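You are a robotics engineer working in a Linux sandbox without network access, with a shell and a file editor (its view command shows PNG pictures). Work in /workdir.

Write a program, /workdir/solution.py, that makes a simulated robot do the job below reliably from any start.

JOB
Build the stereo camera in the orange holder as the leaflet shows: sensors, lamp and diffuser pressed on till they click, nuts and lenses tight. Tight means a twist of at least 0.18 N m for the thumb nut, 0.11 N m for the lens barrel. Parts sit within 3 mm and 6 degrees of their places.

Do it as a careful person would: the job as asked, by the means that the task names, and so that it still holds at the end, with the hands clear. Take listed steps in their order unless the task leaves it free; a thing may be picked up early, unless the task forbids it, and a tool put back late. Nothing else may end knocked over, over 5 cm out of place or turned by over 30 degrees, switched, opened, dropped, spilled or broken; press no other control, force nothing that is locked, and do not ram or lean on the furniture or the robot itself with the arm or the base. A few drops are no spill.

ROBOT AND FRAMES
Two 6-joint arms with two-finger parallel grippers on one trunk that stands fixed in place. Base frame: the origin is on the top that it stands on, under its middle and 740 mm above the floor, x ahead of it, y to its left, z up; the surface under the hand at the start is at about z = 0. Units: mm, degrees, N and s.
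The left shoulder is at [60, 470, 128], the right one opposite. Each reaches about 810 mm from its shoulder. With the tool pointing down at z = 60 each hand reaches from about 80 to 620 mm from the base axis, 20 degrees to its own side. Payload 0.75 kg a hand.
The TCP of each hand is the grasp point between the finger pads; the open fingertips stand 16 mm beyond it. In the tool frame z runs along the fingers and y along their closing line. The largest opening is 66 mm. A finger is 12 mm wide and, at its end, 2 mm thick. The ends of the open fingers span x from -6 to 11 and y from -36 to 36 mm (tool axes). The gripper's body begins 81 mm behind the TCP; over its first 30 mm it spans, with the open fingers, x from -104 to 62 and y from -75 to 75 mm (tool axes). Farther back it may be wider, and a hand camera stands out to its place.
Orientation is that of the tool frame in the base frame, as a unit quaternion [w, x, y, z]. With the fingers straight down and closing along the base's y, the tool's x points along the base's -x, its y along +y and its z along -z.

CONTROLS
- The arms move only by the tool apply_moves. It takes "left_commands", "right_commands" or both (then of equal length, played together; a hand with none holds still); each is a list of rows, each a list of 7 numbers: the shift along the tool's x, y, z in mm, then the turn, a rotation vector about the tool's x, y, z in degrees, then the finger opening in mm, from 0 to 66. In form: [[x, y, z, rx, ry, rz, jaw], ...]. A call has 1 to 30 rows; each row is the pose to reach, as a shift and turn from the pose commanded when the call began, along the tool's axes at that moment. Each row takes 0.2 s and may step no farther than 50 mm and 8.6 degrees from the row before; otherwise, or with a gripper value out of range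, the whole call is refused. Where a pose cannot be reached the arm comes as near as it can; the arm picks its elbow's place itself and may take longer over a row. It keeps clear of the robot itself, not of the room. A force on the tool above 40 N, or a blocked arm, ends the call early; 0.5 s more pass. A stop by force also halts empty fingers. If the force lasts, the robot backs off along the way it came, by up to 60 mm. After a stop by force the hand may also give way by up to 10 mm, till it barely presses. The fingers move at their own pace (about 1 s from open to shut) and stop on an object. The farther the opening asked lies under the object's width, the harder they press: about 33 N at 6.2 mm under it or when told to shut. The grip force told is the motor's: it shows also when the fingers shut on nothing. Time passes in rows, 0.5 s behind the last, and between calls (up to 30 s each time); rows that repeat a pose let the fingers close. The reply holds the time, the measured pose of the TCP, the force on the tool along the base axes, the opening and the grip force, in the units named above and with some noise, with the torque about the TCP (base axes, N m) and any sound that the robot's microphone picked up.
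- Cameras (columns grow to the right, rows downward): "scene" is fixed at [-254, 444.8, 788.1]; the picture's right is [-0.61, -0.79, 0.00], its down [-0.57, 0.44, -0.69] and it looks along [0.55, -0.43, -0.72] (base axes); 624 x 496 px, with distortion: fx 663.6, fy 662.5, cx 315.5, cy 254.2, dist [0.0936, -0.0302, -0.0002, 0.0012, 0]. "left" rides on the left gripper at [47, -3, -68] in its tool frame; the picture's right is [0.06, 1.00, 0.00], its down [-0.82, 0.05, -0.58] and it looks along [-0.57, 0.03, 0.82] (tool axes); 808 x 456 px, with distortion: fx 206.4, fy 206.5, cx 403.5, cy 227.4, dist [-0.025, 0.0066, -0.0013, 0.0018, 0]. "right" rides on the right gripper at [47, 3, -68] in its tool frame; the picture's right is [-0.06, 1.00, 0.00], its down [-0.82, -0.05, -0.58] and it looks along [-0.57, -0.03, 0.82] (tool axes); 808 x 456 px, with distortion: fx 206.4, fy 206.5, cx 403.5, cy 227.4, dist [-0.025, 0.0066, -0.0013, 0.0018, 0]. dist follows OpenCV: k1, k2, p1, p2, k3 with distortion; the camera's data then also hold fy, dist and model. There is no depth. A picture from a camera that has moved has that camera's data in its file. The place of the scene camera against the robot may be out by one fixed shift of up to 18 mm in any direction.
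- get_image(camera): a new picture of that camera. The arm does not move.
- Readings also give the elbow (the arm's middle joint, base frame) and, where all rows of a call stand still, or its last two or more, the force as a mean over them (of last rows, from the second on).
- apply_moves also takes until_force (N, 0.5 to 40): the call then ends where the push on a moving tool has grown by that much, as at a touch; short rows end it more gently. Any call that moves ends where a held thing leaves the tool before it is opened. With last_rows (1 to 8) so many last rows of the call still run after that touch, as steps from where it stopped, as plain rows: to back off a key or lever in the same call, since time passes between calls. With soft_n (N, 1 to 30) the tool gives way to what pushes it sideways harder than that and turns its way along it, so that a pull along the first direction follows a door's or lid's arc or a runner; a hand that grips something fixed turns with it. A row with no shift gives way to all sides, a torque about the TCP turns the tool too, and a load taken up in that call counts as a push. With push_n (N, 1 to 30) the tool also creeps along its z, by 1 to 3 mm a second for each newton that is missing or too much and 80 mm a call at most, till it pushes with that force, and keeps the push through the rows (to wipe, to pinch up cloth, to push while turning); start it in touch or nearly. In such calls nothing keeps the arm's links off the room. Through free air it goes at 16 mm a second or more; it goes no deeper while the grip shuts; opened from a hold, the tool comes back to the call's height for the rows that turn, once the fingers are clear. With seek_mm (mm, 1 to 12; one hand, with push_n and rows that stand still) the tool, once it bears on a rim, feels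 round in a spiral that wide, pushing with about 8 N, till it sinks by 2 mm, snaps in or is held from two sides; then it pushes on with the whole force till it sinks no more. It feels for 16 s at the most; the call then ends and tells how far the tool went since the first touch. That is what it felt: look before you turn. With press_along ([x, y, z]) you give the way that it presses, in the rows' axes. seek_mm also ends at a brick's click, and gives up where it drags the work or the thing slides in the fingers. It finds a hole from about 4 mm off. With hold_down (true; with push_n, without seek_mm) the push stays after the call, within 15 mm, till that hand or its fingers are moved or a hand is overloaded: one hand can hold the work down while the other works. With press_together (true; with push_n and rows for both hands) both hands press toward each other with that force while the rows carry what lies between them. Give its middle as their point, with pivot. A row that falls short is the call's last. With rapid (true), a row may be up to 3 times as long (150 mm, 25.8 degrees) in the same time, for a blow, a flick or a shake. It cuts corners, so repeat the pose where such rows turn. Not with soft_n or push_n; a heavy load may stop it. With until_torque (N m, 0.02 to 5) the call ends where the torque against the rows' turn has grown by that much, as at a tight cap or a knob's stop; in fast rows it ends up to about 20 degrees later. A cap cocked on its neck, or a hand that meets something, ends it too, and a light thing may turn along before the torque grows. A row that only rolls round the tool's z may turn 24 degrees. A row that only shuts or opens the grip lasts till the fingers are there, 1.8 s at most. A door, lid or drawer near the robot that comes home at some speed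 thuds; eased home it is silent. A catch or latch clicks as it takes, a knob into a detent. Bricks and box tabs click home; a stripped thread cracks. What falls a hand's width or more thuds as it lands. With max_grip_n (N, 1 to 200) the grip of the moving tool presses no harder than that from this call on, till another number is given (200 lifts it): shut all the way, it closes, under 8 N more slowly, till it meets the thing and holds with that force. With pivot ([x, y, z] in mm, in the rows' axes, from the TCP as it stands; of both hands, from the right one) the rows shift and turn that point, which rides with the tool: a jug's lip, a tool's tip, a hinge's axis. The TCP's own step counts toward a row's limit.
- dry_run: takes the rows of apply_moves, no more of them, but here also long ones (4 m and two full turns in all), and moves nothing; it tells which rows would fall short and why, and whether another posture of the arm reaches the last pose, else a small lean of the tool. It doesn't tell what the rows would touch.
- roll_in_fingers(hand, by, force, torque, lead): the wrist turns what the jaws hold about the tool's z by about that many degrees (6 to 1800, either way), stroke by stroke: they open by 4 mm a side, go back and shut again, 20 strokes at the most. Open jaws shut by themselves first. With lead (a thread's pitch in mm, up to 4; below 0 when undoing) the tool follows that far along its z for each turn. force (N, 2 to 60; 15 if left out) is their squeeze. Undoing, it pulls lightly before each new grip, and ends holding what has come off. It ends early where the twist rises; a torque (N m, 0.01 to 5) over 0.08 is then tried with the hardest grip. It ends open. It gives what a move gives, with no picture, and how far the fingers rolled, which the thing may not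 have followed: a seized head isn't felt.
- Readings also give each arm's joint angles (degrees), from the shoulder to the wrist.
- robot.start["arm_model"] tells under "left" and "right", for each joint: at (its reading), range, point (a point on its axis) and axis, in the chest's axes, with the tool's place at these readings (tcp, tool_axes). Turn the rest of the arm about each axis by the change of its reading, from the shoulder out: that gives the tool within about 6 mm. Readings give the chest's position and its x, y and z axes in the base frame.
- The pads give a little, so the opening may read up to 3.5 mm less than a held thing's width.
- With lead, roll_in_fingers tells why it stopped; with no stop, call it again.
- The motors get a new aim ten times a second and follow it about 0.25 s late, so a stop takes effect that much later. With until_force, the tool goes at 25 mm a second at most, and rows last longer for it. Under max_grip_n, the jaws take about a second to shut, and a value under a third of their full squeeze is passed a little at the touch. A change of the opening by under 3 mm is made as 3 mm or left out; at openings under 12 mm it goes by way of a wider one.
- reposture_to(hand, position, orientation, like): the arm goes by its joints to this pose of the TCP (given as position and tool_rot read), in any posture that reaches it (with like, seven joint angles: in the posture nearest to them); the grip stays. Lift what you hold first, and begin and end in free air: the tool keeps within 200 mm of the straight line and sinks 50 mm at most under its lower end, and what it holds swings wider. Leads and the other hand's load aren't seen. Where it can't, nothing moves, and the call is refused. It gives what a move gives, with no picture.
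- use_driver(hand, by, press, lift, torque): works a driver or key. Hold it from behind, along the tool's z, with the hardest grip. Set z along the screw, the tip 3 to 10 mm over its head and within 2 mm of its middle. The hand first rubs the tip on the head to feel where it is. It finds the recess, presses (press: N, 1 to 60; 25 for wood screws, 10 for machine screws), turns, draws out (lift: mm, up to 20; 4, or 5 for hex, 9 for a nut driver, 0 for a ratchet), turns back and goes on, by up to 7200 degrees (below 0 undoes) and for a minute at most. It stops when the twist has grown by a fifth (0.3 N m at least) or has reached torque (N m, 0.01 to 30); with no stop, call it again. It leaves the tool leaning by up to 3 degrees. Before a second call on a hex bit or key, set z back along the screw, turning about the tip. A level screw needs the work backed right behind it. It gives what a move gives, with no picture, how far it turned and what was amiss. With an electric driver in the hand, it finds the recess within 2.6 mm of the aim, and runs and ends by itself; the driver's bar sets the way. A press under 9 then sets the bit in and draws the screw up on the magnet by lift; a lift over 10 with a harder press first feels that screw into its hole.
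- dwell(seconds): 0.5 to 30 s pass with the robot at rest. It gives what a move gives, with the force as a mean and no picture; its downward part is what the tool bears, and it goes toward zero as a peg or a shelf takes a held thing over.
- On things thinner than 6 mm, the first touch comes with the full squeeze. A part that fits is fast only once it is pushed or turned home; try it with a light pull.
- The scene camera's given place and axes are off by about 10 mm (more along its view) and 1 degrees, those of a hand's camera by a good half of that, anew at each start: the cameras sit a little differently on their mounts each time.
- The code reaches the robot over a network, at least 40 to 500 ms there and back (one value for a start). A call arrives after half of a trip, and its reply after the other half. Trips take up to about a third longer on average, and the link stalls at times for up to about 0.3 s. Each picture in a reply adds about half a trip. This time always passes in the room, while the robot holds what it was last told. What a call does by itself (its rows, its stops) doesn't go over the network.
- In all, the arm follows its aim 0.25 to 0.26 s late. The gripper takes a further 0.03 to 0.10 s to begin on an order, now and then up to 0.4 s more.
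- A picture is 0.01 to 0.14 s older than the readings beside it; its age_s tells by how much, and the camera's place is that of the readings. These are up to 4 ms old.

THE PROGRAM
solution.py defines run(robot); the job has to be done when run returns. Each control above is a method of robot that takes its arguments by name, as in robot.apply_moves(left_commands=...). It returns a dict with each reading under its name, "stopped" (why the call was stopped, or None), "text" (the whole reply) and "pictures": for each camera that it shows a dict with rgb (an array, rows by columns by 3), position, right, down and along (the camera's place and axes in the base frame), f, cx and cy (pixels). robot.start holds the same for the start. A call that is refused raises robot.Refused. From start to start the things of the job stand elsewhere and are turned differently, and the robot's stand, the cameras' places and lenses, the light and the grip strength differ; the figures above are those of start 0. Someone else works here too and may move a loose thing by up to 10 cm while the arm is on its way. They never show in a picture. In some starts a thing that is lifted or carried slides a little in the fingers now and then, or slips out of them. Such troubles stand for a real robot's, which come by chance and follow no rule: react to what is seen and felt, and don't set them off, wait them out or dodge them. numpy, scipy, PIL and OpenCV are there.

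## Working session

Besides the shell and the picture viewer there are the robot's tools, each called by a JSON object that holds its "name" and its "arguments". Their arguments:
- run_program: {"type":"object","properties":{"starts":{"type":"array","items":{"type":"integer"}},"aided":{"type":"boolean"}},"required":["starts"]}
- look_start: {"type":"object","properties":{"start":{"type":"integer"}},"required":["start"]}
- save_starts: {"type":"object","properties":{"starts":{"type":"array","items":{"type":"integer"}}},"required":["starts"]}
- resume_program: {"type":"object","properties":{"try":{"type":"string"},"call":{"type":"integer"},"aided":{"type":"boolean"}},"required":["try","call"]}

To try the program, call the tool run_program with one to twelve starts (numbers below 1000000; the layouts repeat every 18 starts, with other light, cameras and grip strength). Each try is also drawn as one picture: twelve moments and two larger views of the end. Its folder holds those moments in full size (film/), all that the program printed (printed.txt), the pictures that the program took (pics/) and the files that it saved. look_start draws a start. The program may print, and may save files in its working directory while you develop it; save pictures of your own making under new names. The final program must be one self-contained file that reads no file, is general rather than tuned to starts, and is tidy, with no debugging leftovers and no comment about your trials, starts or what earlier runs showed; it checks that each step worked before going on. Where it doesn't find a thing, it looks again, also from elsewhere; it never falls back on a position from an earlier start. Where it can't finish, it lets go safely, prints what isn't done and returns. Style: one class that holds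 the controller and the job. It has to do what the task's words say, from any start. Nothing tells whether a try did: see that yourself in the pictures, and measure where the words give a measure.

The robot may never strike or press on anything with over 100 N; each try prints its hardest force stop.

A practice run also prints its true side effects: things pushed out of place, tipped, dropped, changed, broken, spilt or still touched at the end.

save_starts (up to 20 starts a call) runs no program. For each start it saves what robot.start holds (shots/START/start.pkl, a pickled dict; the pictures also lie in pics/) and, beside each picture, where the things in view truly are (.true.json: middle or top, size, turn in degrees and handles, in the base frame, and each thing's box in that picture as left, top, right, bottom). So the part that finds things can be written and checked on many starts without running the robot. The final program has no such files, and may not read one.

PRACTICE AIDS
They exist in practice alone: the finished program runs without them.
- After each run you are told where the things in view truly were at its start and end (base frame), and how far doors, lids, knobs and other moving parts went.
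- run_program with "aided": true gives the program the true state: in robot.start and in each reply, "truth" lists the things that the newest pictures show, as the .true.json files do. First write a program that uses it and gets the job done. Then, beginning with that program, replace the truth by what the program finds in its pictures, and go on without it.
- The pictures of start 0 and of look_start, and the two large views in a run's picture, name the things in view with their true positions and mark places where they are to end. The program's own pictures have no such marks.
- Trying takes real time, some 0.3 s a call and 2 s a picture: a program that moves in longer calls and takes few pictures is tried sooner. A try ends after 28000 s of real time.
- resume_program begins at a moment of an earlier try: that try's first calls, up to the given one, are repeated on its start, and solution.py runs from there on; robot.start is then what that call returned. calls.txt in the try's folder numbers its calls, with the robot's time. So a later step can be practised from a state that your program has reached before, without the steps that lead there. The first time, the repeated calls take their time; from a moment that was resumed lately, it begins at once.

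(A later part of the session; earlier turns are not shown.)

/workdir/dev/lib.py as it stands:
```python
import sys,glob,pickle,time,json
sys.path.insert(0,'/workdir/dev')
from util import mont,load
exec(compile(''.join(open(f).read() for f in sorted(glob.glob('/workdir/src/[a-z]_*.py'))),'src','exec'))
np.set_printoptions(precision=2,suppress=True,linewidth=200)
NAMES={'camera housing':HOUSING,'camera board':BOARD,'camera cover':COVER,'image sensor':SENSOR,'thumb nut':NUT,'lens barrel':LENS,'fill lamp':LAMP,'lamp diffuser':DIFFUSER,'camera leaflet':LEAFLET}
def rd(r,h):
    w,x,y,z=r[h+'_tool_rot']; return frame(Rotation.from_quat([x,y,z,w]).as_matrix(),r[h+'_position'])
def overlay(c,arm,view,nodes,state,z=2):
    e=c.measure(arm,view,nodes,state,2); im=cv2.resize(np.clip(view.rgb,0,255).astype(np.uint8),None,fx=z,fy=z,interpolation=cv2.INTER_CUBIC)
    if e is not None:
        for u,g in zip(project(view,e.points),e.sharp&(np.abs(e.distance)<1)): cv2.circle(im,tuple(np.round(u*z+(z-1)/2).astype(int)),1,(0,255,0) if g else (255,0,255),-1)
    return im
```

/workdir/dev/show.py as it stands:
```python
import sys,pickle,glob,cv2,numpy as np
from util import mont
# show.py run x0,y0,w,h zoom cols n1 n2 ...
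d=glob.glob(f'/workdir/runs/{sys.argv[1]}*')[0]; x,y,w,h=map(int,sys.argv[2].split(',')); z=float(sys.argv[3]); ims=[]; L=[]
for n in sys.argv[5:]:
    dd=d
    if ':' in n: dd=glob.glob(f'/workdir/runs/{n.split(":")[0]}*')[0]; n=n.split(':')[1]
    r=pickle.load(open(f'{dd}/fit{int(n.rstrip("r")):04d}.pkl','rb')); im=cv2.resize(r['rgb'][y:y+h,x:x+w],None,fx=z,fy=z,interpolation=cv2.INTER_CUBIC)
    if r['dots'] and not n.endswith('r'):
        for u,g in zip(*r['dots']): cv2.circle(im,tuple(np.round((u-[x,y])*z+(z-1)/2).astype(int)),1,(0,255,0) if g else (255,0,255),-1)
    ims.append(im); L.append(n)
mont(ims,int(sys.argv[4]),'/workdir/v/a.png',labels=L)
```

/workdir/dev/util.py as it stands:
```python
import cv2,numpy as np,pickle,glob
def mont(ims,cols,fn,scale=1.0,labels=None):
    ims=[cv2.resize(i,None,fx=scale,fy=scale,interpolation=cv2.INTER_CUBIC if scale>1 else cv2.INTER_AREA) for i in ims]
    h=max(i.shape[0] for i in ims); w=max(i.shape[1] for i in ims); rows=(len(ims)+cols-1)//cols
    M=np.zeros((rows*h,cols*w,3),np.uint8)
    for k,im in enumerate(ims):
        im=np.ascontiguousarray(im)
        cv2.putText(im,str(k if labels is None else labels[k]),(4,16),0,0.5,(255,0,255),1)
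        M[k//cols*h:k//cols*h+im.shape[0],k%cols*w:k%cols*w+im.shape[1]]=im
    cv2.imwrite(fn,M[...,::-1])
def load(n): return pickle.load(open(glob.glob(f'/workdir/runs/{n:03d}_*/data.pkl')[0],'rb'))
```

View /workdir/start0/pics/000_scene.png

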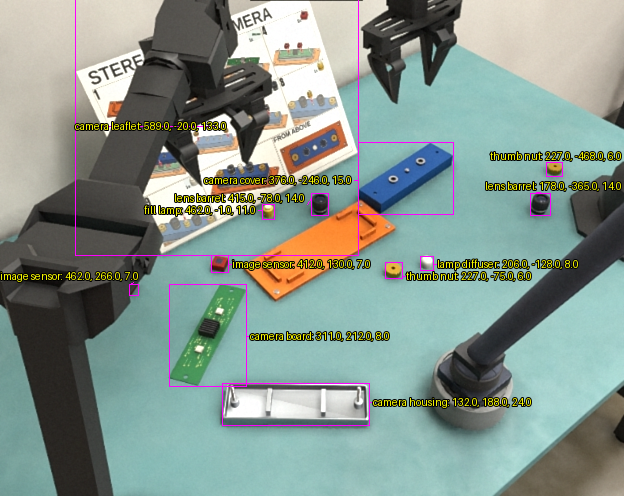

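```bash
cd /workdir; ls runs/024_start2 | grep -v "fit\|pkl"; ls runs/024_start2/film; cat runs/024_start2/printed.txt | tail -5; sed -n 1,140p runs/024_start2/log.txt | cut -c1-170
```

```text
calls.txt
film
film.png
log.txt
pics
printed.txt
solution.py
00_0s.png
01_49s.png
02_104s.png
03_158s.png
04_231s.png
05_334s.png
06_510s.png
07_700s.png
08_866s.png
09_1012s.png
10_1249s.png
11_1403s.png
The camera is built.
0 0s   fit l d [ -9.6 -10.3   4.6  -3.4   2.4  -0.4] hold:0.99
0 0s   fit r d [-3.7 -8.2  1.7  0.1 -0.7 -0.5] hold:1.00
2 5s travel l [440. 300. 230.] gap [-0.1 -0.  -1.7 -0.1  0.5  0.1] -> True 
5 9s travel r [ 440. -300.  230.] gap [-0.5 -0.2  0.6 -0.3  0.1 -0.2] -> True 
7 13s travel l [250. 230. 250.] gap [ 0.4  0.5 -0.3  0.1 -0.  -0.2] -> True 
8 13s   fit l d [-1.1  0.5 -2.  -0.2  0.1 -1.6] hold:0.99
9 16s travel r [ 250. -230.  250.] gap [-1.7  0.2 -1.9 -0.4  0.4  0.2] -> True 
10 16s   fit r d [-0.1  2.   0.8  0.   0.   0. ] hold:0.99
11 21s travel l [ 50. 240. 250.] gap [-0.4 -1.1  0.3 -0.3  0.1 -0.2] -> True 
13 25s travel r [  50. -240.  250.] gap [-0.3  1.2 -0.5 -0.  -0.   0.3] -> True 
14 25s survey  -> True 
14 25s MARK task 0 housing
15 34s travel r [ 230. -400.  190.] gap [ 0.1  0.2 -0.  -0.1  0.4 -0.1] -> True 
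16 36s travel l [ 85. 270. 170.] gap [-0.3  0.4 -0.6  0.2  0.1  0.3] -> True 
17 36s   fit l d [ 0.4 -1.6  2.4  0.1 -0.  -0.1] hous:0.91
17 36s inspect l housing [101.1 270.1  -0.   -0.   -0.   86.3] -> True 
18 42s travel l [101. 270.  43.] gap [-0.4 -0.5  1.5 -0.3 -0.  -0.1] -> True 
19 42s   fit l d [-0.2 -1.1 -0.3 -0.1  0.1  0.1] hous:0.70
22 49s pick l housing [  0.5   0.   18.9  -0.4   0.  180. ] -> True F[ 1. -4.  1.] w53.8 g33.0
23 49s   fit l d [ 0.  -0.1  0.  -0.  -0.   0. ] hous:0.78
24 55s travel l [334. -32.  60.] gap [ 0.   1.2 -6.4  0.6  0.2  0. ] -> True 
25 55s   fit l d [-0.1  0.4  0.7  0.1 -0.   0. ] hold:1.00 hous:0.75
25 55s MARK high housing
27 58s   fit l d [-0.2  0.2  0.2  0.1  0.1  0. ] hold:0.95 hous:0.72
28 60s    hover [ 0.4 -0.2 14.3  0.1  0.   0. ] F[ 4. -6. -1.] w53.8 g33.0
29 66s    wiggled [-0.1  0.3  0.1 -0.   0.   0.1] F[-2.  5.  5.] w53.8 g33.1
30 66s   fit l d [-0.2  0.  -0.2  0.   0.1  0. ] hold:0.96 hous:0.70
30 66s   fit l d [-0.2  0.  -0.2  0.   0.1  0. ] hold:0.96 hous:0.75
30 66s   SLID True [ 0.6  0.  -1.1  0.3  0.2  0. ] w 53.8
30 66s    lowered True [ 0.5  0.3  1.1  0.3 -0.2  0. ] F[-2.  5.  5.] w53.8 g33.1
30 66s    truth [340, -20]z8 -90 t0
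33 71s bear_down l 4 -> 17.8 F[  7. -14.   4.] w53.8 g32.7
34 71s   fit l d [-0.1  0.  -0.1  0.   0.1  0. ] hold:0.97 hous:0.76
34 71s lay  -> True 
34 71s    release [-0.3 -0.5  1.1  0.2  0.2  0.1] F[  7. -14.   4.] w53.8 g32.7
37 76s   fit l d [ 0.1  0.  -0.2  0.  -0.   0. ] hold:1.00 hous:0.83
37 76s    truth [340, -20]z8 -90 t0
37 76s install l housing [ 0.3 -0.5  8.   0.  -0.  -0.1] holder [332.4 -31.3   0.    0.   -0.   88.6] [0. 0. 8.] gap [-331.7   31.3  -82.  -128.5 -125.    -1. ] -> True F
37 76s MARK task 1 board
38 82s travel l [452. 358. 170.] gap [-0.2  1.3 -2.3  0.   0.3  0.3] -> True 
39 82s   fit l d [ 0.3  0.2 -0.3  0.1 -0.  -0.1] hold:0.83 hous:0.78 boar:0.74
39 82s inspect l board [450.7 342.2   0.    0.   -0.    2.6] -> True 
40 84s travel l [451. 342.  46.] gap [ 0.8 -0.   1.  -0.1 -0.1 -0.1] -> True 
41 84s   fit l d [-0.4 -0.  -0.2 -0.   0.1 -0. ] boar:0.55
44 91s pick l board [  0.   -0.4  20.8   0.    0.  -90. ] -> True F[-2.  1. -1.] w22.9 g33.2
45 91s   fit l d [ 0.  -0.   0.1 -0.  -0.   0. ] boar:0.69
45 91s   fit l d [ 0. -0.  0. -0. -0.  0.] boar:0.68
45 91s   SLID True [ 0.9  0.2 -2.1 -0.4  1.  -0.1] w 22.9
46 99s travel l [332. -31.  99.] gap [-1.1 -0.6 -9.6  0.6  0.8  0.1] -> True 
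47 99s   fit l d [ 0.  -0.1 -0.4 -0.   0.   0. ] hold:1.00 hous:0.93 boar:0.82
47 99s MARK high board
49 102s   fit l d [ 0.2 -0.1 -0.1 -0.1  0.  -0. ] hold:0.94 hous:0.79 boar:0.84
51 106s    hover [ 0.2 -0.4 34.3 -0.1 -0.  -0.1] F[  8. -12.   2.] w22.9 g33.2
52 112s    wiggled [-0.8  1.  34.4  0.6 -0.5 -0.1] F[-2.  3. -2.] w22.9 g32.5
53 112s   fit l d [ 0.   0.  -0.1  0.   0.  -0. ] hold:0.96 hous:0.76 boar:0.77
55 114s   fit l d [ 0.  -0.  -0.2  0.   0.  -0. ] hold:0.94 hous:0.79 boar:0.78
56 116s    hover [-0.4  0.3 33.5  0.1  0.1 -0.1] F[  8. -14.   2.] w22.9 g33.3
57 122s    wiggled [-1.3  0.8 31.5  0.4 -0.3  0. ] F[-0.  0. -2.] w22.9 g33.4
58 122s   fit l d [ 0.   0.  -0.2  0.   0.  -0. ] hold:0.91 hous:0.78 boar:0.78
60 125s   fit l d [ 0.1  0.  -0.1  0.  -0.   0. ] hold:0.96 hous:0.84 boar:0.80
63 131s    hover [ 0.8  0.3 36.7 -0.  -0.1  0. ] F[  8. -13.   2.] w22.9 g33.5
64 137s    wiggled [-0.   0.1 30.7  0.3 -0.4 -0.1] F[ 2. -2. -1.] w22.9 g32.8
65 137s   fit l d [ 0.  -0.1 -0.1 -0.   0.  -0. ] hold:0.93 hous:0.85 boar:0.75
67 139s   fit l d [-0.1  0.1 -0.1  0.   0.  -0. ] hold:0.92 hous:0.79 boar:0.77
69 143s    hover [-1.1  0.  33.1 -0.   0.1 -0.1] F[-4.  8. -5.] w22.9 g32.8
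70 150s    wiggled [-1.3 -1.4 27.  -0.1 -0.2  0. ] F[ 4. -8. -2.] w22.9 g32.8
71 150s   fit l d [ 0.1 -0.1  0.  -0.   0.  -0. ] hold:0.93 hous:0.96 boar:0.80
73 152s   fit l d [ 0.  -0.  -0.1 -0.   0.   0. ] hold:0.94 hous:0.92 boar:0.82
73 152s    hover [-0.1  1.1 33.5 -0.1  0.2 -0. ] F[  8. -14.   2.] w22.9 g33.3
74 158s    wiggled [ 0.2  0.  29.7  0.1 -0.5  0.1] F[  8. -15.   1.] w22.9 g33.2
75 158s   fit l d [ 0.1 -0.1 -0.1 -0.  -0.  -0. ] hold:0.90 hous:0.95 boar:0.84
77 161s   fit l d [-0.1 -0.  -0.1 -0.   0.1 -0. ] hold:0.89 hous:0.97 boar:0.83
77 161s    hover [-0.5 -0.7 35.1 -0.1  0.4  0.2] F[ 0. -1. -2.] w22.9 g33.3
78 168s    wiggled [-0.9 -0.7 26.   0.2 -0.1  0.2] F[  7. -13.   0.] w22.9 g33.4
79 168s   fit l d [ 0.1 -0.   0.1 -0.  -0.  -0. ] hold:0.77 hous:0.95 boar:0.83
79 168s    lowered True [-0.6 -0.8 26.2  0.3 -0.1  0.2] F[  7. -13.   0.] w22.9 g33.4
79 168s    truth [339, -19]z50 -90 t1
82 174s bear_down l 4 -> 10.0 F[-7. 13. -3.] w22.9 g32.3
83 174s   fit l d [ 0.  -0.1 -0.2 -0.   0.  -0. ] hold:0.59 hous:0.86 boar:0.80
83 174s lay  -> True 
83 174s    release [-0.1  0.   0.8  0.  -0.1  0. ] F[-7. 13. -3.] w22.9 g32.3
86 178s   fit l d [0.  0.1 0.1 0.1 0.  0.1] hold:0.98 hous:0.95 boar:0.82
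86 178s    truth [340, -20]z24 -90 t0
86 178s install l board [   0.1   -0.2   16.     0.    -0.  -180. ] housing [ 0.4  0.6  7.9  0.1 -0.  -0.1] [ 0.  0. 16.] gap [-330.3   30.2  -71.6  179.6   -2.4   -1.8] 
86 178s MARK task 2 sensor
87 182s travel l [270.  82. 115.] gap [-0.2  0.7 -2.1  0.2  0.2  0. ] -> True 
88 182s   fit l d [ 0.3 -0.1 -0.2  0.1 -0.1 -0.1] hold:0.98 hous:0.83 boar:0.92 sens:0.88
88 182s inspect l sensor [254.6  82.9  -0.    0.    0.   32.8] -> True 
89 186s travel l [255.  83.  44.] gap [ 0.3  0.3  1.9 -0.3 -0.1 -0.1] -> True 
90 186s   fit l d [ 0.2 -0.3  0.2  0.1 -0.1 -0. ] hold:1.00 hous:0.62 boar:0.86 sens:0.97
96 198s pick l sensor [  0.1   0.   20.8  -0.    0.  180. ] -> True F[ 2. -4.  2.] w21.2 g33.5
97 204s travel l [180.   0.  56.] gap [ 0.5 -0.5  2.5 -0.3 -0.1 -0.3] -> True 
98 204s   fit l d [-0. -0. -0.  0. -0. -0.] hold:1.00 hous:0.41 boar:0.95 sens:0.97
101 210s bear_down l 4 -> 14.0 F[-1.  6. -2.] w21.2 g33.3
103 214s leave_behind l -> None F[-0.  0.  1.] w35.3 g0.0
103 214s put_down l -> None F[-0.  0.  1.] w35.3 g0.0
103 214s bring_near  sensor [179.7  -0.6   0.    0.    0.   89.9] -> None 
104 219s travel l [230. 400. 190.] gap [-0.1 -0.4 -0.1 -0.2 -0.3 -0.2] -> True 
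105 224s travel r [165.  -0. 115.] gap [-0.   0.3 -0.2 -0.  -0.1 -0. ] -> True 
106 224s   fit r d [-1.4 -0.2 -1.8  0.   0.   0. ] hold:0.96 hous:0.77 boar:0.93 sens:1.00
106 224s inspect r sensor [179.3  -0.3   0.    0.    0.  179.8] -> True 
107 227s travel r [179.  -0.  45.] gap [-0.2  1.1  0.6  0.1  0.1  0. ] -> True 
108 227s   fit r d [-0.1 -0.1 -0.2  0.   0.  -0. ] hold:0.71 hous:0.22 boar:1.00 sens:1.00
111 234s pick r sensor [  0.    0.   19.8  -0.   -0.  180. ] -> True F[0. 2. 1.] w21.0 g33.0
112 234s   fit r d [-0.1  0.  -0.  -0.  -0.   0. ] hold:0.92 hous:0.47 boar:0.98 sens:1.00
113 238s travel r [331. -67.  75.] gap [ 0.9 -0.4  0.3  0.1 -0.1 -0. ] -> True 
114 238s   fit r d [ 0.1  0.5  0.1  0.  -0.  -0. ] hold:0.83 hous:0.94 boar:0.92 sens:1.00
114 238s MARK high sensor
116 241s   fit r d [-0.5  0.1 -0.   0.  -0.1  0. ] hold:0.87 hous:0.78 boar:0.95 sens:0.97
117 243s    hover [ 0.2 -0.1  9.1 -0.1  0.  -0.1] F[2. 4. 0.] w21.0 g33.5
118 249s    wiggled [-0.  -0.7  1.  -0.3  0.1  0.1] F[-2. -0.  8.] w21.0 g33.1
119 249s   fit r d [ 0.2 -0.  -0.   0.  -0.  -0. ] hold:0.83 hous:0.87 boar:0.92 sens:1.00
119 249s    lowered True [ 0.2  0.3  0.9 -0.3 -0.  -0. ] F[-2. -0.  8.] w21.0 g33.1
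119 249s    truth [340, -56]z27 -90 t0 [374, 163]z0 77 t0
121 252s bear_down r 5 -> 16.7 F[2. 5. 3.] w21.0 g33.1
122 254s    * apply_moves  {'heard': 'snap'}
123 254s bear_down r 9 -> 21.4 F[2. 5. 1.] w21.0 g32.5
123 254s press  0 -> True 
123 254s    release [ 0.  -0.1 -0.4 -0.6  0.  -0. ] F[2. 5. 1.] w21.0 g32.5
126 259s   fit r d [ 0.1 -0.  -0.1  0.  -0.1 -0. ] hold:0.91 hous:0.94 boar:0.96 sens:1.00
126 259s    truth [340, -55]z26 -90 t0 [374, 163]z0 77 t0
126 259s install r sensor [ 35.8  -0.    1.6  -0.    0.  -90.4] board [   0.3    0.    16.    -0.     0.1 -180. ] [36.  0.  2.] gap [-296.1   64.8  -91.7   -3.  -179.    
126 259s MARK task 3 sensor
127 264s travel r [ 230. -400.  190.] gap [ 0.2 -0.   0.4 -0.1 -0.2 -0. ] -> True 
128 267s travel l [356. 149. 115.] gap [-0.2 -0.8  1.5 -0.5 -0.2 -0.3] -> True 
129 267s   fit l d [-0.1 -0.5  0.2 -0.2  0.1 -0. ] hold:0.98 hous:0.72 boar:0.88 sens:0.92 sens:0.98
129 267s inspect l sensor [371.  152.3  -0.   -0.   -0.  165.3] -> True 
130 270s travel l [371. 152.  44.] gap [ 0.5 -1.3  2.4 -0.4 -0.3 -0.1] -> True 
131 270s   fit l d [ 0.   0.2 -0.2  0.1  0.  -0. ] hold:0.92 hous:0.61 boar:0.72 sens:1.00
136 280s pick l sensor [ -0.2  -0.   20.1  -0.2   0.  180. ] -> True F[ 1. -3. -0.] w21.0 g32.9
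137 280s   fit l d [ 0.1  0.  -0.   0.  -0.  -0. ] hold:1.00 hous:0.75 boar:0.84 sens:0.25 sens:1.00
138 286s travel l [334.   6.  74.] gap [-0.1 -0.4  3.  -0.3 -0.2 -0. ] -> True 
139 286s   fit l d [ 0.2 -0.2  0.  -0.1  0.  -0. ] hold:1.00 hous:0.66 boar:0.85 sens:0.88 sens:1.00
139 286s MARK high sensor
141 288s   fit l d [-0.2 -0.  -0.1  0.1  0.  -0. ] hold:0.96 hous:0.59 boar:0.80 sens:1.00 sens:0.85
144 294s    hover [-0.   0.1 10.7 -0.2  0.2  0.1] F[-1.  2. -3.] w21.0 g32.9
145 300s    wiggled [-0.1 -0.4  1.2 -0.1  0.2 -0.1] F[-2.  2. 10.] w21.0 g33.4
146 300s   fit l d [-0.1 -0.  -0.   0.   0.1  0. ] hold:0.73 hous:0.77 boar:0.79 sens:1.00 sens:0.82
146 300s    lowered True [ 0.1 -0.   1.2 -0.1  0.2  0.1] F[-2.  2. 10.] w21.0 g33.4
146 300s    truth [340, -56]z26 -91 t0 [341, 16]z27 0 t1
```

```bash
cd /workdir; awk '$1>=175 && $1<=380' runs/024_start2/log.txt | grep -v "  fit" | cut -c1-170; awk '$1>=618' runs/024_start2/log.txt | grep -v "  fit" | cut -c1-170
```

```text
175 357s    truth [340, -20]z22 -90 t0
175 357s install r cover [  0.1   0.1  14.3  -0.    0.  179.9] housing [ 0.5 -0.3  7.8  0.   0.   0. ] [ 0.  0. 14.] gap [-332.8   28.6  -80.6 -125.5  128.9   -0.3] -> Tr
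175 357s MARK task 5 nut
176 362s travel r [ 155. -175.  115.] gap [ 0.2  0.2 -1.6 -0.2 -0.  -0.3] -> True 
177 362s inspect r nut [ 153.8 -158.5   -0.     0.     0.    88.1] -> True 
178 364s travel r [ 154. -158.   43.] gap [-1.  -0.1 -0.6  0.1  0.1 -0.1] -> True 
179 364s pick r nut [ 153.8 -158.5   -0.     0.     0.    88.1] -> False F[ 0. -0. -2.] w38.0 g0.0
180 368s travel r [ 153. -173.  115.] gap [ 0.5  0.4 -1.1 -0.  -0.1 -0.1] -> True 
181 368s inspect r nut [ 201.4 -133.2   -0.     0.    -0.    89.7] -> True 
182 372s travel r [ 201. -133.   43.] gap [ 0.4 -1.4  0.4  0.  -0.1 -0.1] -> True 
189 384s pick r nut [-0.5 -0.3 18.1 -0.   0.2 30. ] -> True F[ 0.  0. -1.] w24.8 g32.5
190 384s   SLID False [ 0.  0.  0.  0.  0. -0.] w 24.8
190 384s install r nut [-0.5 -0.3 18.1 -0.   0.2 30. ] cover [ -0.6   0.4  14.2   0.1   0.  179.5] [82.  0. 23.] gap [-119.6  134.7  -37.6 -156.3   88.5   -0.3] -> False 
192 393s travel r [180.  -1.  53.] gap [0.9 1.7 2.4 0.4 0.1 0.1] -> True 
193 393s   SLID False [ 0.  0. -0.  0. -0. -0.] w 24.8
196 399s bear_down r 4 -> 14.9 F[-1. -0. -1.] w24.8 g33.7
198 404s leave_behind r -> None F[1. 2. 1.] w38.9 g0.0
198 404s put_down r -> None F[1. 2. 1.] w38.9 g0.0
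199 406s travel r [180. -15. 115.] gap [-0.5  0.9 -1.4 -0.1  0.1 -0.1] -> True 
200 406s inspect r nut [179.8   0.1  -0.    0.   -0.   88.2] -> True 
201 411s travel r [180.   0.  43.] gap [ 1.   0.5  1.5  0.2 -0.3 -0.1] -> True 
210 426s pick r nut [  0.3  -0.3  21.5  -0.1  -0.2 -45. ] -> True F[ 0.  0. -1.] w24.6 g33.2
211 426s   SLID True [ 0.4  0.1  0.3 -0.   0.5  0. ] w 24.6
212 432s travel r [ 330. -111.  102.] gap [-0.6  1.3  4.7  0.7 -0.2 -0. ] -> True 
213 432s MARK high nut
217 438s    hover [-0.1 -0.1 13.9 -0.   0.   0.2] F[3. 4. 1.] w24.6 g33.5
218 445s    wiggled [-0.  -1.1  1.6 -0.3 -0.1 -0.1] F[-0.  0. 10.] w24.4 g33.1
219 445s   SLID True [ 1.   0.  -3.2  0.   0.9 -0. ] w 24.4
219 445s    lowered True [ 0.6  0.2  4.7  0.4  0.6 -0.2] F[-0.  0. 10.] w24.4 g33.1
219 445s    truth [130, -203]z0 159 t0 [340, -102]z50 -167 t0
221 448s   stroke 62 True 0.01 h 4.5 tool [-0.3 -0.8 22.5] F[ 0. -2.  7.] w24.6 g33.3
230 462s   stroke 169 True 0.01 h 4.6 tool [ 0.   2.1 19.7] F[ 1.  3. -1.] w24.4 g33.2
237 472s   stroke 168 True 0.04 h 4.3 tool [ 0.5  1.1 23.6] F[1. 3. 2.] w25.0 g33.1
243 480s   stroke 169 True 0.09 h 3.9 tool [ 1.   1.8 22.2] F[5. 8. 6.] w24.1 g32.7
250 490s   stroke 168 True 0.02 h 3.5 tool [ 0.8  2.  23.6] F[2. 6. 3.] w24.6 g32.8
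259 506s   stroke 168 True 0.0 h 3.1 tool [ 1.4  3.1 19.5] F[2. 5. 1.] w24.4 g32.9
268 520s   stroke 169 True 0.03 h 2.8 tool [ 1.   1.6 24.1] F[2. 4. 4.] w24.1 g33.1
277 534s   stroke 169 True 0.07 h 2.5 tool [ 1.   1.5 19.1] F[2. 4. 3.] w25.0 g32.9
286 547s   stroke 168 True 0.07 h 2.1 tool [ 1.8  1.9 24.3] F[3. 3. 6.] w24.4 g32.9
295 561s   stroke 168 True 0.06 h 1.9 tool [ 0.3  2.3 18.2] F[2. 4. 1.] w24.4 g33.1
304 576s   stroke 168 True 0.0 h 1.4 tool [ 1.2  2.  21.1] F[2. 3. 1.] w25.0 g33.1
313 591s   stroke 169 True 0.07 h 0.9 tool [ 1.   2.2 19.2] F[2. 2. 0.] w24.1 g33.4
320 602s   stroke 168 True 0.02 h 0.6 tool [ 0.9  1.6 19.8] F[2. 4. 1.] w24.8 g32.3
326 610s    * apply_moves stopped in row 5 (right hand): the torque grew by the amount asked; the commanded pose is now the measured one {}
326 610s   stroke 81 False -0.13 h 0.5 tool [-0.3  1.2 18.9] F[2. 2. 3.] w24.1 g32.6
335 618s   tighten 0.21 idle 0.03 F[-1. -1.  0.] w24.4 g33.2
335 618s    truth [130, -203]z0 159 t0 [340, -103]z45 175 t0
344 629s    * apply_moves stopped in row 2 (right hand): the torque grew by the amount asked; the commanded pose is now the measured one {}
344 629s   stroke 7 False -0.04 h 0.4 tool [-0.8 -2.6 20.2] F[4. 0. 1.] w23.9 g32.8
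354 640s   tighten 0.21 idle 0.03 F[3. 3. 7.] w24.4 g33.1
354 640s    truth [130, -203]z0 159 t0 [339, -102]z45 175 t0
363 652s    * apply_moves stopped in row 2 (right hand): the torque grew by the amount asked; the commanded pose is now the measured one {}
363 652s   stroke 7 False -0.33 h 0.3 tool [-0.9 -1.4 17.9] F[3. 2. 0.] w24.6 g33.2
375 666s   tighten 0.24 idle 0.03 F[-3. -5.  8.] w23.9 g33.0
375 666s    truth [130, -203]z0 159 t0 [341, -102]z45 166 t0
375 666s screw  -> True 
375 666s    release [-0.1  0.   0.2 -0.2  0.8 -0. ] F[-3. -5.  8.] w23.9 g33.0
378 671s    truth [130, -203]z0 159 t0 [341, -102]z45 166 t0
378 671s install r nut [ 82.1  -0.1  23.2   0.   -0.  165. ] cover [   0.5   -0.1   14.    -0.    -0.  -179.8] [82.  0. 23.] gap [-244.9  114.1  -78.9  -53.3  171.5   -0.
378 671s MARK task 6 nut
379 676s travel r [ 105. -216.  115.] gap [-1.5 -0.8  0.5 -0.3  0.3  0.2] -> True 
380 676s inspect r nut [ 116.9 -207.7   -0.     0.     0.    87.8] -> True 
618 1026s    truth [341, 62]z45 158 t0 [339, -102]z45 166 t0
618 1026s install l nut [-81.5  -0.4  23.2  -0.   -0.  -75.1] cover [ -0.5   0.1  13.9   0.1   0.  179.4] [-82.   0.  23.] gap [-417.   -51.7  -78.5 -109.  -142.7    0.5]
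618 1026s MARK task 7 lens
619 1031s travel l [230. 400. 190.] gap [ 1.1 -0.6  0.8 -0.  -0.  -0.1] -> True 
620 1036s travel r [228.   4. 115.] gap [ 1.5 -0.3 -2.4 -0.1 -0.2  0.2] -> True 
621 1036s inspect r lens [ 244.     3.8   -0.     0.    -0.  -176. ] -> True 
622 1039s travel r [244.   4.  69.] gap [ 1.7  1.2 -0.6  0.2 -0.4 -0.1] -> True 
627 1047s pick r lens [  0.3  -0.   29.9   0.1   0.  180. ] -> True F[0. 1. 0.] w26.9 g33.2
629 1053s travel r [331. -67. 106.] gap [ 1.3 -0.5  0.7  0.  -0.2 -0.1] -> True 
630 1053s MARK high lens
635 1061s    hover [-1.5 -0.3 13.3 -0.1  0.5 -0.1] F[ 0.  2. -1.] w26.9 g32.8
636 1067s    wiggled [-0.3 -0.2  0.6 -0.1  0.2 -0. ] F[ 2.  2. 10.] w26.7 g33.3
637 1067s   SLID True [ 0.2 -0.  -1.   0.2  0.7 -0. ] w 26.7
637 1067s    lowered True [-0.3 -0.2  1.6 -0.  -0.5 -0.2] F[ 2.  2. 10.] w26.7 g33.3
637 1067s    truth [172, -97]z0 -87 t0 [339, -56]z48 129 t0
639 1071s   stroke 74 True 0.06 h 2.3 tool [ 0.7 -0.4 31.6] F[ 1.  3. -0.] w26.7 g33.2
648 1085s   stroke 168 True 0.04 h 2.0 tool [ 0.2 -0.7 28.3] F[3. 5. 4.] w26.7 g32.8
657 1100s   stroke 168 True 0.02 h 1.6 tool [ 0.3 -0.4 31.5] F[2. 3. 4.] w26.0 g32.6
664 1110s   stroke 169 True 0.01 h 1.2 tool [-0.3 -0.2 28.6] F[2. 2. 4.] w26.9 g33.1
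673 1124s   stroke 169 True 0.04 h 0.7 tool [-0.5 -1.  33. ] F[4. 7. 9.] w26.2 g32.3
682 1138s   stroke 169 True 0.01 h 0.2 tool [ 0.5  0.4 26.1] F[3. 3. 6.] w26.5 g32.9
691 1153s    * apply_moves stopped in row 8 (right hand): the torque grew by the amount asked; the commanded pose is now the measured one {}
691 1153s   stroke 166 False -0.19 h 0.0 tool [-0.9 -0.3 30.7] F[1. 2. 2.] w26.0 g33.1
701 1163s   tighten 0.19 idle 0.03 F[5. 6. 5.] w26.9 g32.7
701 1163s    truth [172, -97]z0 -87 t0 [340, -55]z45 131 t0
701 1163s screw  -> True 
701 1163s    release [ 0.  -0.1  0.2  0.   0.2 -0. ] F[5. 6. 5.] w26.9 g32.7
704 1168s    truth [172, -97]z0 -87 t0 [340, -55]z45 131 t0
704 1168s install r lens [ 36.    0.1  23.2  -0.    0.  -45. ] cover [  -0.6   -0.2   13.8   -0.1   -0.  -179.7] [36.  0. 23.] gap [-295.4   65.6  -89.5   55.5 -171.1   -
704 1168s MARK task 8 lens
705 1173s travel r [ 230. -400.  190.] gap [-0.4  0.6 -0.5  0.1 -0.   0.3] -> True 
706 1178s travel l [149. -94. 115.] gap [-1.1 -0.3  0.5  0.2  0.1 -0.2] -> True 
707 1178s inspect l lens [ 161.8 -102.7   -0.     0.     0.  -178.7] -> True 
708 1181s travel l [ 162. -103.   69.] gap [-0.6 -0.5 -1.7  0.3 -0.2 -0.2] -> True 
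715 1193s pick l lens [ -0.9   0.5  33.    0.2  -0.1 150. ] -> True F[-2. 12. -4.] w26.7 g33.3
717 1198s travel l [334.   6. 109.] gap [-0.2  0.6  1.9 -0.  -0.  -0.1] -> True 
718 1198s MARK high lens
723 1206s    hover [-0.7 -0.2  7.2 -0.3  0.1  0. ] F[-3.  5. -4.] w26.7 g32.9
724 1213s    wiggled [-0.2  0.9  1.   0.2  0.2 -0.7] F[-1.  1.  7.] w26.2 g33.1
725 1213s    lowered True [-0.6  0.4  1.   0.3  0.3 -1.1] F[-1.  1.  7.] w26.2 g33.1
725 1213s    truth [340, 16]z48 -95 t0 [340, -56]z45 132 t0
727 1216s   stroke 97 True -0.02 h 2.3 tool [ 0.8  0.3 35.5] F[-6. 10. -3.] w26.2 g33.1
734 1226s   stroke 169 True 0.03 h 2.0 tool [ 0.2  0.1 31.1] F[ 3. -6.  6.] w26.7 g32.7
743 1240s   stroke 169 True 0.07 h 1.5 tool [-0.  -0.3 36.6] F[ 1. -2.  3.] w26.7 g32.8
752 1254s   stroke 168 True 0.08 h 1.1 tool [-0.  -1.3 25.8] F[ 4. -6.  4.] w26.0 g33.2
761 1268s   stroke 169 True 0.03 h 0.6 tool [ 0.2 -0.  32.6] F[-0.  2.  2.] w26.9 g32.7
770 1282s   stroke 169 True 0.01 h 0.1 tool [ 0.1 -0.9 28. ] F[ 3. -6.  4.] w26.0 g33.0
779 1296s    * apply_moves stopped in row 8 (left hand): the torque grew by the amount asked; the commanded pose is now the measured one {}
779 1296s   stroke 148 False -0.15 h 0.0 tool [-0.3  0.1 31. ] F[-4. 11. -1.] w26.2 g33.1
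789 1306s   tighten 0.17 idle 0.03 F[-0.  0.  1.] w26.0 g33.1
789 1306s    truth [340, 17]z45 -91 t0 [340, -55]z45 132 t0
789 1306s screw  -> True 
789 1306s    release [-0.1 -0.  -0.1 -0.   0.2 -0. ] F[-0.  0.  1.] w26.0 g33.1
792 1310s    truth [340, 17]z45 -91 t0 [340, -55]z45 132 t0
792 1310s install l lens [ -35.8   -0.2   23.2   -0.    -0.  -104.9] cover [ -0.   -0.4  13.8   0.    0.1 180. ] [-36.   0.  23.] gap [-367.6   -8.6  -90.5 -113.9 -139.1 
792 1310s MARK task 9 lamp
793 1316s travel l [230. 400. 190.] gap [ 0.4  0.2  1.   0.2  0.  -0. ] -> True 
794 1319s travel r [ 349. -225.  115.] gap [-0.5  0.2  1.2  0.1 -0.1  0.5] -> True 
795 1319s inspect r lamp [ 365.6 -225.     0.    -0.    -0.   173.4] -> True 
796 1321s travel r [ 366. -225.   52.] gap [-0.9  1.3  2.5  0.1 -0.1  0.2] -> True 
805 1337s pick r lamp [  -0.8   -0.2   21.3   -0.4   -0.1 -165. ] -> True F[-1. -1. -1.] w16.8 g33.7
807 1341s travel r [333. -28.  96.] gap [ 0.4  0.5  4.5  0.6 -0.2  0.2] -> True 
808 1341s MARK high lamp
810 1344s    hover [-0.5 -0.1  8.5  0.1 -0.  -0.2] F[ 3.  4. -1.] w16.8 g33.1
811 1351s    wiggled [-1.6  0.2  2.   0.1  0.6 -0.1] F[ 3.  5. 11.] w16.8 g32.9
812 1351s   SLID True [ 1.8  0.  -0.5 -0.1  8.4 -0. ] w 16.8
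812 1351s    lowered True [ 0.1  0.1  2.5  2.2 -7.5  0.1] F[ 3.  5. 11.] w16.8 g32.9
812 1351s    truth [342, -17]z45 -108 t14 [268, -323]z0 -180 t0
814 1354s bear_down r 5 -> 17.7 F[-2. -2. -3.] w16.8 g33.3
815 1356s    * apply_moves  {'heard': 'snap'}
816 1356s bear_down r 9 -> 19.3 F[-2. -2. -3.] w16.8 g33.6
816 1356s press  2 -> True 
816 1356s    release [ 1.6  0.5 -1.   2.2 -7.7  0.1] F[-2. -2. -3.] w16.8 g33.6
819 1360s    truth [340, -19]z45 -107 t1 [268, -323]z0 -180 t0
819 1360s install r lamp [  0.8  -0.5  23.2   0.   -0.  -44.9] cover [ -1.   -0.4  13.7  -0.    0.1 179.9] [ 0.  0. 23.] gap [-333.9   27.6  -79.6   87.9 -156.4    0.1] -
819 1360s MARK task 10 diffuser
820 1366s travel r [ 249. -346.  115.] gap [-1.   0.2 -0.6  0.1  0.4  0.2] -> True 
821 1366s inspect r diffuser [ 253.7 -332.1   -0.     0.    -0.    87.8] -> True 
822 1368s travel r [ 254. -332.   47.] gap [ 0.5 -0.   1.5  0.1 -0.1 -0.2] -> True 
826 1375s pick r diffuser [  0.   -0.   18.8   0.1   0.2 -30. ] -> True F[-2. -1. -1.] w16.8 g32.6
828 1380s travel r [332. -30. 109.] gap [-0.8  0.   1.4  0.1  0.1  0.2] -> True 
829 1380s MARK high diffuser
832 1385s    hover [-0.1 -0.2 10.1 -0.1  0.  -0.2] F[-1. -2. -2.] w16.8 g32.8
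833 1391s    * apply_moves  {'heard': 'snap'}
833 1391s    wiggled [-0.4  0.3  0.   0.1  0.  -0. ] F[ -5. -10.   4.] w16.8 g33.0
834 1391s    lowered True [ 0.1 -0.2  0.2  0.1  0.   0.2] F[ -5. -10.   4.] w16.8 g33.0
834 1391s    truth [340, -20]z61 -166 t1
834 1391s press  3 -> True 
834 1391s    release [ 0.1 -0.2  0.2  0.1  0.   0.2] F[ -5. -10.   4.] w16.8 g33.0
837 1396s    truth [340, -20]z61 -166 t0
837 1396s install r diffuser [  -0.     0.    16.     0.    -0.  -119.7] lamp [  0.3  -0.1  23.2  -0.   -0.  -44.9] [ 0.  0. 16.] gap [-333.4   29.3 -101.9  107.8 -143.9 
838 1398s travel l [230. 400. 190.] gap [ 0.2 -0.5  0.7 -0.1 -0.1 -0.1] -> True 
839 1402s travel r [ 230. -400.  190.] gap [-0.3 -0.4 -0.8  0.1  0.3  0.1] -> True 
839 1402s END
```

```bash
cd /workdir; sed -n 190,215p runs/024_start2/calls.txt | cut -c1-200; cat dev/exp10.py | head -80
```

```text
190 384.1 s get_image
191 388.5 s apply_moves
192 392.6 s apply_moves
193 392.8 s get_image
194 396.7 s apply_moves
195 398.2 s apply_moves
196 399.3 s apply_moves
197 400.4 s apply_moves
198 403.9 s apply_moves
199 406.5 s apply_moves
200 406.7 s get_image
201 411.2 s apply_moves
202 411.5 s get_image
203 413.4 s apply_moves
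204 415.1 s apply_moves
205 417.4 s apply_moves
206 419.1 s apply_moves
207 420.9 s apply_moves
208 422.7 s apply_moves
209 423.9 s apply_moves
210 426.5 s apply_moves
211 426.7 s get_image
212 431.6 s apply_moves
213 431.8 s get_image
214 434.4 s apply_moves
215 434.6 s get_image
def run(robot):
    c=Dev(robot,'018_start0/254.pkl'); c.robot.n=345; arm,p,carrier,seat=c.cur; G=lambda r:c.goal_for(arm,p,carrier,seat,r); M=lambda t:c.trace(t,arm,p,carrier,seat)
    arm.jaw=35; c.regain_aim(arm); c.attach(p,carrier,seat,SEATED_DOUBT); c.let_go(arm,36); c.look(arm); M('free')
    for step in STEPS[6:]:
        arm,p,carrier,seat=fetch_for(c,step,0)
        c.travel(arm,G(step.entry+35)); c.check_hold(arm,p); c.cur=arm,p,carrier,seat; c.mark('high '+p.kind.name)
        c.log(c.lower(arm,p,carrier,seat,step.entry+2))
        for f in (3,8,13,18,23):
            k=c.bear_down(arm,f); M(f'pushed {f} {c.pushed}'); c.check_hold(arm,p); M('seen'); c.truth(p.kind.name)
            if k: break
        c.attach(p,carrier,seat,SEATED_DOUBT); c.let_go(arm,GRIPS[p.kind.name].width+12); c.look(arm); M('free'); c.truth(p.kind.name); c.mark('placed '+p.kind.name)
    for yaw in (0,60,120):
        c.travel(arm,c.within_reach(arm,c.pose(c.holder)@pointing_down(0,0,130,yaw+180)@upright(-40))); c.look(arm)
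```

```bash
cd /workdir/dev; grep -E "fit.*(diff|lamp|nut)" ../runs/024_start1/log.txt | awk '{print $1}' | uniq | tr '\n' ' ' | cut -c1-900; echo; python3 show.py 024_start2 324,190,160,130 3 4 190r 211r 215r 219r 806r 809r 812r 827r 831r 834r 628r 637r; cat shapefit.py | head -70
```

```text
293 295 301 303 305 307 312 319 326 335 342 351 358 367 374 381 388 395 404 412 421 423 425 430 432 434 437 442 449 456 463 472 478 487 496 502 508 514 523 532 540 550 557 566 568 570 581 583 586 591 600 607 616 623 632 642 652 670 672 682 684 687 692 699 706 715 723 730 738 747 750 752 759 767 769 777 779 781 786 788 793 796 798 800 805 808 815 817 822 825 832 834 838 841 848 850 854 857 864 866 871 874 881 883 887 890 897 899 904 907 914 916 922 925 932 934 939 942 949 951 956 959 

"""Refines every number in the kinds' definitions that is marked in FREE, from logged fits."""
from lib import *
import re,copy
TEMPLATE='''HOLDER = Kind("holder", (250, 90, 8), 180, ("orange",), [
    block(250, {hW}, 0, {hH}, ORANGE, rounding={hr}),
    *[block(6, 44, 8, 14, x=99 * a) for a in ENDS],
    *[block(30, 6, 8, 14, x=75 * a, y=31 * b) for a in ENDS for b in ENDS],
    *[rod({hsr}, 8, {hsz}, unlike(ORANGE), {hsx} * a, {hsy} * b) for a in ENDS for b in ENDS]])
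HOUSING = Kind("housing", (190, 54, 12), 180, ("pale", "grey"), [
    block({gL}, {gW}, 9.5, {gH}, SILVER, rounding=1), block(188, 52, 0, 10),
    *[turned([({gsr}, 14), ({gsr}, {gsz} - 1), ({gsr} - 0.7, {gsz})], ANY, STUD_X * a) for a in ENDS]])
BOARD = Kind("board", (180, 44, 2), 180, ("green",), [
    block({bL}, {bW}, 0, {bH}, GREEN), block({bsl}, {bsw}, {bH}, {bsz}, DARK),
    *[disc({bhr}, {bH}, unlike(GREEN), {bhx} * a) for a in ENDS],
    *[block({bpw}, {bpw}, {bH}, {bpz}, WHITE, {bpx} * a) for a in ENDS]])
SENSOR = Kind("sensor", (22, 22, 13), 90, ("red",), [
    block({sW}, {sW}, 0, {sH}, RED), block({sc}, {sc}, {sH}, {sH} + 0.01, unlike(RED))])
COVER = Kind("cover", (190, 54, 23), 180, ("blue",), [
    block({cL}, {cW}, 0, {cH}, BLUE), rod({cpr}, {cH}, {cpz}, unlike(BLUE)),
    *[rod({cbr}, {cH}, {cbz}, unlike(BLUE), {cbx} * a) for a in ENDS],
    *[disc({cbi}, {cbz}, DARK, {cbx} * a) for a in ENDS],
    *[disc({chr}, {cH}, (0, -0.3, -0.7), {chx} * a) for a in ENDS]])
NUT = Kind("nut", (25, 25, 12), None, ("yellow",), [rod({nr}, 0, {nH}, YELLOW), disc({ni}, {nH}, unlike(YELLOW))])
LENS = Kind("lens", (27, 27, 28), None, ("dark",), [
    rod({lr}, {lz}, {lH}, DARK), rod({lr2}, 0, {lz}, DARK), disc({li}, {lH}, (-0.5, -0.5, 0))])
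LAMP = Kind("lamp", (18, 18, 20), None, ("yellow",), [rod({ar}, 0, {aH}, YELLOW), rod({ar2}, {aH}, {aH2}, (0, 0, 0.8))])
DIFFUSER = Kind("diffuser", (18, 18, 16), None, ("white", "pale"), [
    turned([({dr}, 0), ({dr}, {dz1}), ({dr2}, 12), ({dr3}, 14.5), ({dr4}, {dH})], WHITE)])
'''
G0=dict(hW=90,hH=8,hr=2,hsr=4.2,hsz=8.9,hsx=115,hsy=35,gL=190,gW=54,gH=12.5,gsr=2.3,gsz=47,bL=180,bW=43.8,bH=1.5,bsl=24,bsw=24,bsz=14.5,bhr=2.95,bhx=82,bpw=9.8,bpz=5.2,bpx=36,
 sW=21.5,sH=12.8,sc=11,cL=190,cW=54,cH=22.6,cpr=3.85,cpz=29,cbr=8.1,cbz=27.6,cbx=36,cbi=4.8,chr=2.7,chx=82,nr=12.4,nH=12,ni=2.5,lr=13.55,lz=10.5,lH=28,lr2=11.8,li=9.45,ar=8.7,aH=16,ar2=5.1,aH2=21,dr=9,dz1=9,dr2=8.3,dr3=6.4,dr4=3.4,dH=16)
def kinds(G):
    env=dict(globals()); exec(TEMPLATE.format(**G),env); return {k.name:k for k in env.values() if isinstance(k,Kind)}
def refine(G,records,c,tight={},slack=(.4,.2)):
    """records: (view, [(name, pose in camera)...])"""
    keys=list(G); K=kinds(G); KD={k:kinds({**G,k:G[k]+.02}) for k in keys}; n=len(keys); H=np.zeros((n,n)); b=np.zeros(n); res={}
    cor=lambda p:np.vstack([p.starts,p.ends])
    for view,items in records:
        for name,pose in items:
            rows=[];ds=[];ws=[];gs=[]
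            for j,piece in enumerate(K[name].solids):
                if not piece.colour: continue
                P,N=outline(piece,pose); ok=(P[:,2]>15)&(np.abs(P[:,0])<2.1*P[:,2])&in_sight(view,project(view,P))&(norm(P,axis=1)<260)
                for n2,p2 in items:
                    for q in K[n2].solids: ok[ok]=~hidden_by(q,p2,P[ok])
                if ok.sum()<3: continue
                P,N=P[ok],N[ok]; sl=edge_slopes(view,P,N); d,st=find_edges(view,P,N,np.tile(np.float32(piece.colour),(len(P),1)),2.5); nl=sl@pose[:3,:3]; h0=(nl@cor(piece).T).max(1)
                J=np.stack([((nl@cor(KD[k][name].solids[j]).T).max(1)-h0)/.02 if k[0]==PRE[name] else 0*h0 for k in keys],1)
                rows.append(np.hstack([J,edge_rates(P-pose[:3,3],sl)])); ds.append(d); ws.append((st>5)*min(.6,10/len(P))); res.setdefault((name,j if j<1 or name in('sensor','nut','lens','lamp') else piece.colour),[]).append(np.where(st>5,d,9))
            if not rows: continue
            A=np.vstack(rows); d=np.hstack(ds); w=np.hstack(ws)*trust(d,.6); M=A.T@(A*w[:,None]); g=A.T@(w*d)
            S=inv(M[n:,n:]+np.diag(1/np.repeat(slack,3)**2)); H+=M[:n,:n]-M[:n,n:]@S@M[n:,:n]; b+=g[:n]-M[:n,n:]@S@g[n:]
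    pr=np.array([1/tight.get(k,1.)**2 for k in keys]); step=np.linalg.solve(H+np.diag(pr),b+pr*np.array([G0[k]-G[k] for k in keys]))
    return {k:round(G[k]+s,2) for k,s in zip(keys,step)},dict(zip(keys,np.sqrt(np.diag(inv(H+np.diag(pr)))))),{k:np.hstack(v) for k,v in res.items()}
PRE=dict(holder='h',housing='g',board='b',sensor='s',cover='c',nut='n',lens='l',lamp='a',diffuser='d')
def write(G):
    s=open('/workdir/src/b_shapes.py').read(); a=s.index('HOLDER = Kind'); b=s.index('LEAFLET = Kind')
    open('/workdir/src/b_shapes.py','w').write(s[:a]+TEMPLATE.format(**{k:f'{round(v,1):g}' for k,v in G.items()})+s[b:])
if __name__=='__main__':
    D=load(4); S=D['shots']; KIND=dict(housing=0,board=1,sensor=2,cover=4,nut=5,lens=7,lamp=9,diff=10); G=dict(G0)
    for it in range(5):
        c=CameraBuilder(SimpleNamespace(start=D['start'])); K=kinds(G); rec=[]; sup=[]
        for i in [20,21,22,23,24,12,13,14,15,16,17,18,19,11,6,7,8,9,10,45,46,47,*range(31,43)]:
            s=S[i]; arm=c.arms[s['cam']=='right']; c.note(s['read']); v=c.view_of(arm,s); node=c.holder if s['tag']=='holder' else c.parts[KIND[s['tag']]]; st=None
            if node.base is None or i==45:
                f=sightings(chart_of(v,c.pose(arm.camera)),node.kind); f=sorted([x for x in f if x.score>.6],key=lambda x:norm(x.pose[:2,3]-c.pose(arm.tool)[:2,3]))
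                if i==45: st=c.state.copy(); g=as_six(inv(node.base)@f[0].pose); st[node.slot]=[g[0],g[1],0,0,0,wrapped(g[5],180)]
                else: c.attach(node,None,f[0].pose,STANDING_DOUBT); node.kind=K[node.kind.name]
            nodes=[node]+[n for n in [c.holder]+c.parts if n.base is not None and n is not node and norm(c.pose(n)[:2,3]-c.pose(arm.tool)[:2,3])<250]
            F=c.fit(arm,v,nodes,c.state.copy() if st is None else st); c.state,c.doubt=F.state,F.doubt; sup.append(F.support[0])Traceback (most recent call last):
  File "/workdir/dev/show.py", line 8, in <module>
    r=pickle.load(open(f'{dd}/fit{int(n.rstrip("r")):04d}.pkl','rb')); im=cv2.resize(r['rgb'][y:y+h,x:x+w],None,fx=z,fy=z,interpolation=cv2.INTER_CUBIC)
                  ~~~~^^^^^^^^^^^^^^^^^^^^^^^^^^^^^^^^^^^^^^^^^^^^^^
FileNotFoundError: [Errno 2] No such file or directory: '/workdir/runs/024_start2/fit0809.pkl'
```

View /workdir/v/a.png

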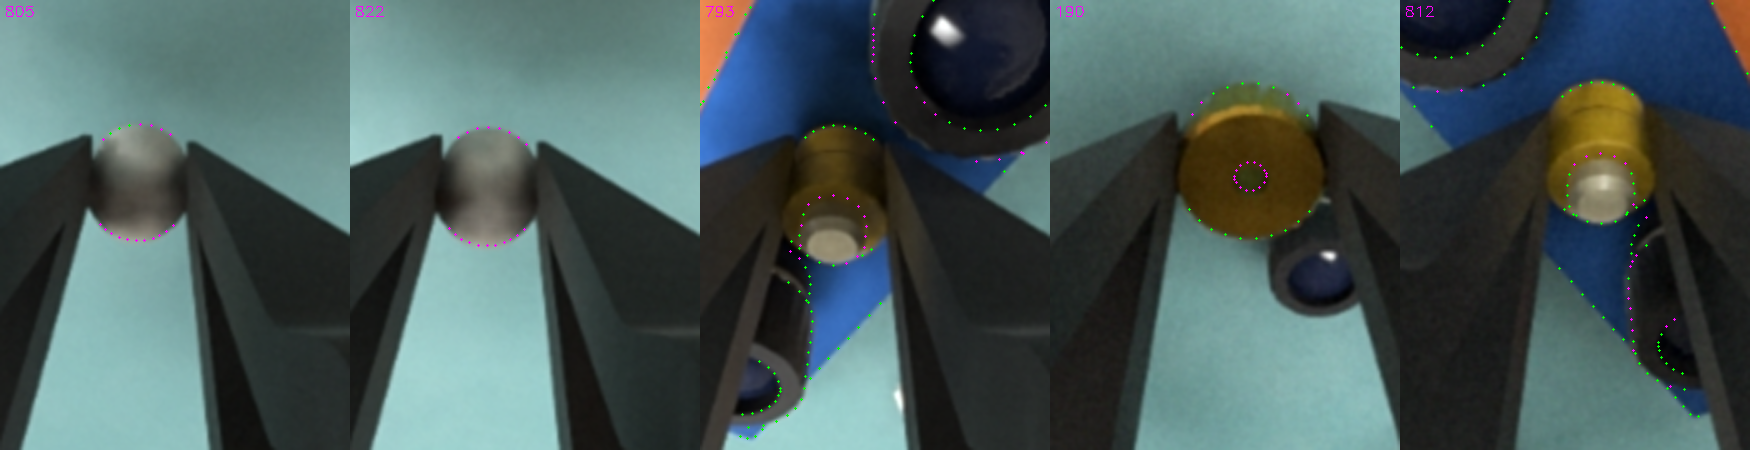

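```bash
cd /workdir/dev; ls ../runs/024_start2/fit08* ../runs/024_start2/fit06[23]* ../runs/024_start2/fit02[012]* | sed 's/.*fit//; s/.pkl//' | tr '\n' ' '; python3 show.py 024_start2 344,200,120,110 3.5 5 190r 211r 213r 219r 806r 808r 812r 827r 829r 834r 628r 637r 024_start1:779r 024_start1:786r 024_start1:312r; cat util.py
```

```text
0200 0202 0211 0213 0215 0219 0224 0621 0623 0628 0630 0632 0637 0806 0808 0810 0812 0819 0821 0823 0827 0829 0831 0834 0837 import cv2,numpy as np,pickle,glob
def mont(ims,cols,fn,scale=1.0,labels=None):
    ims=[cv2.resize(i,None,fx=scale,fy=scale,interpolation=cv2.INTER_CUBIC if scale>1 else cv2.INTER_AREA) for i in ims]
    h=max(i.shape[0] for i in ims); w=max(i.shape[1] for i in ims); rows=(len(ims)+cols-1)//cols
    M=np.zeros((rows*h,cols*w,3),np.uint8)
    for k,im in enumerate(ims):
        im=np.ascontiguousarray(im)
        cv2.putText(im,str(k if labels is None else labels[k]),(4,16),0,0.5,(255,0,255),1)
        M[k//cols*h:k//cols*h+im.shape[0],k%cols*w:k%cols*w+im.shape[1]]=im
    cv2.imwrite(fn,M[...,::-1])
def load(n): return pickle.load(open(glob.glob(f'/workdir/runs/{n:03d}_*/data.pkl')[0],'rb'))
```

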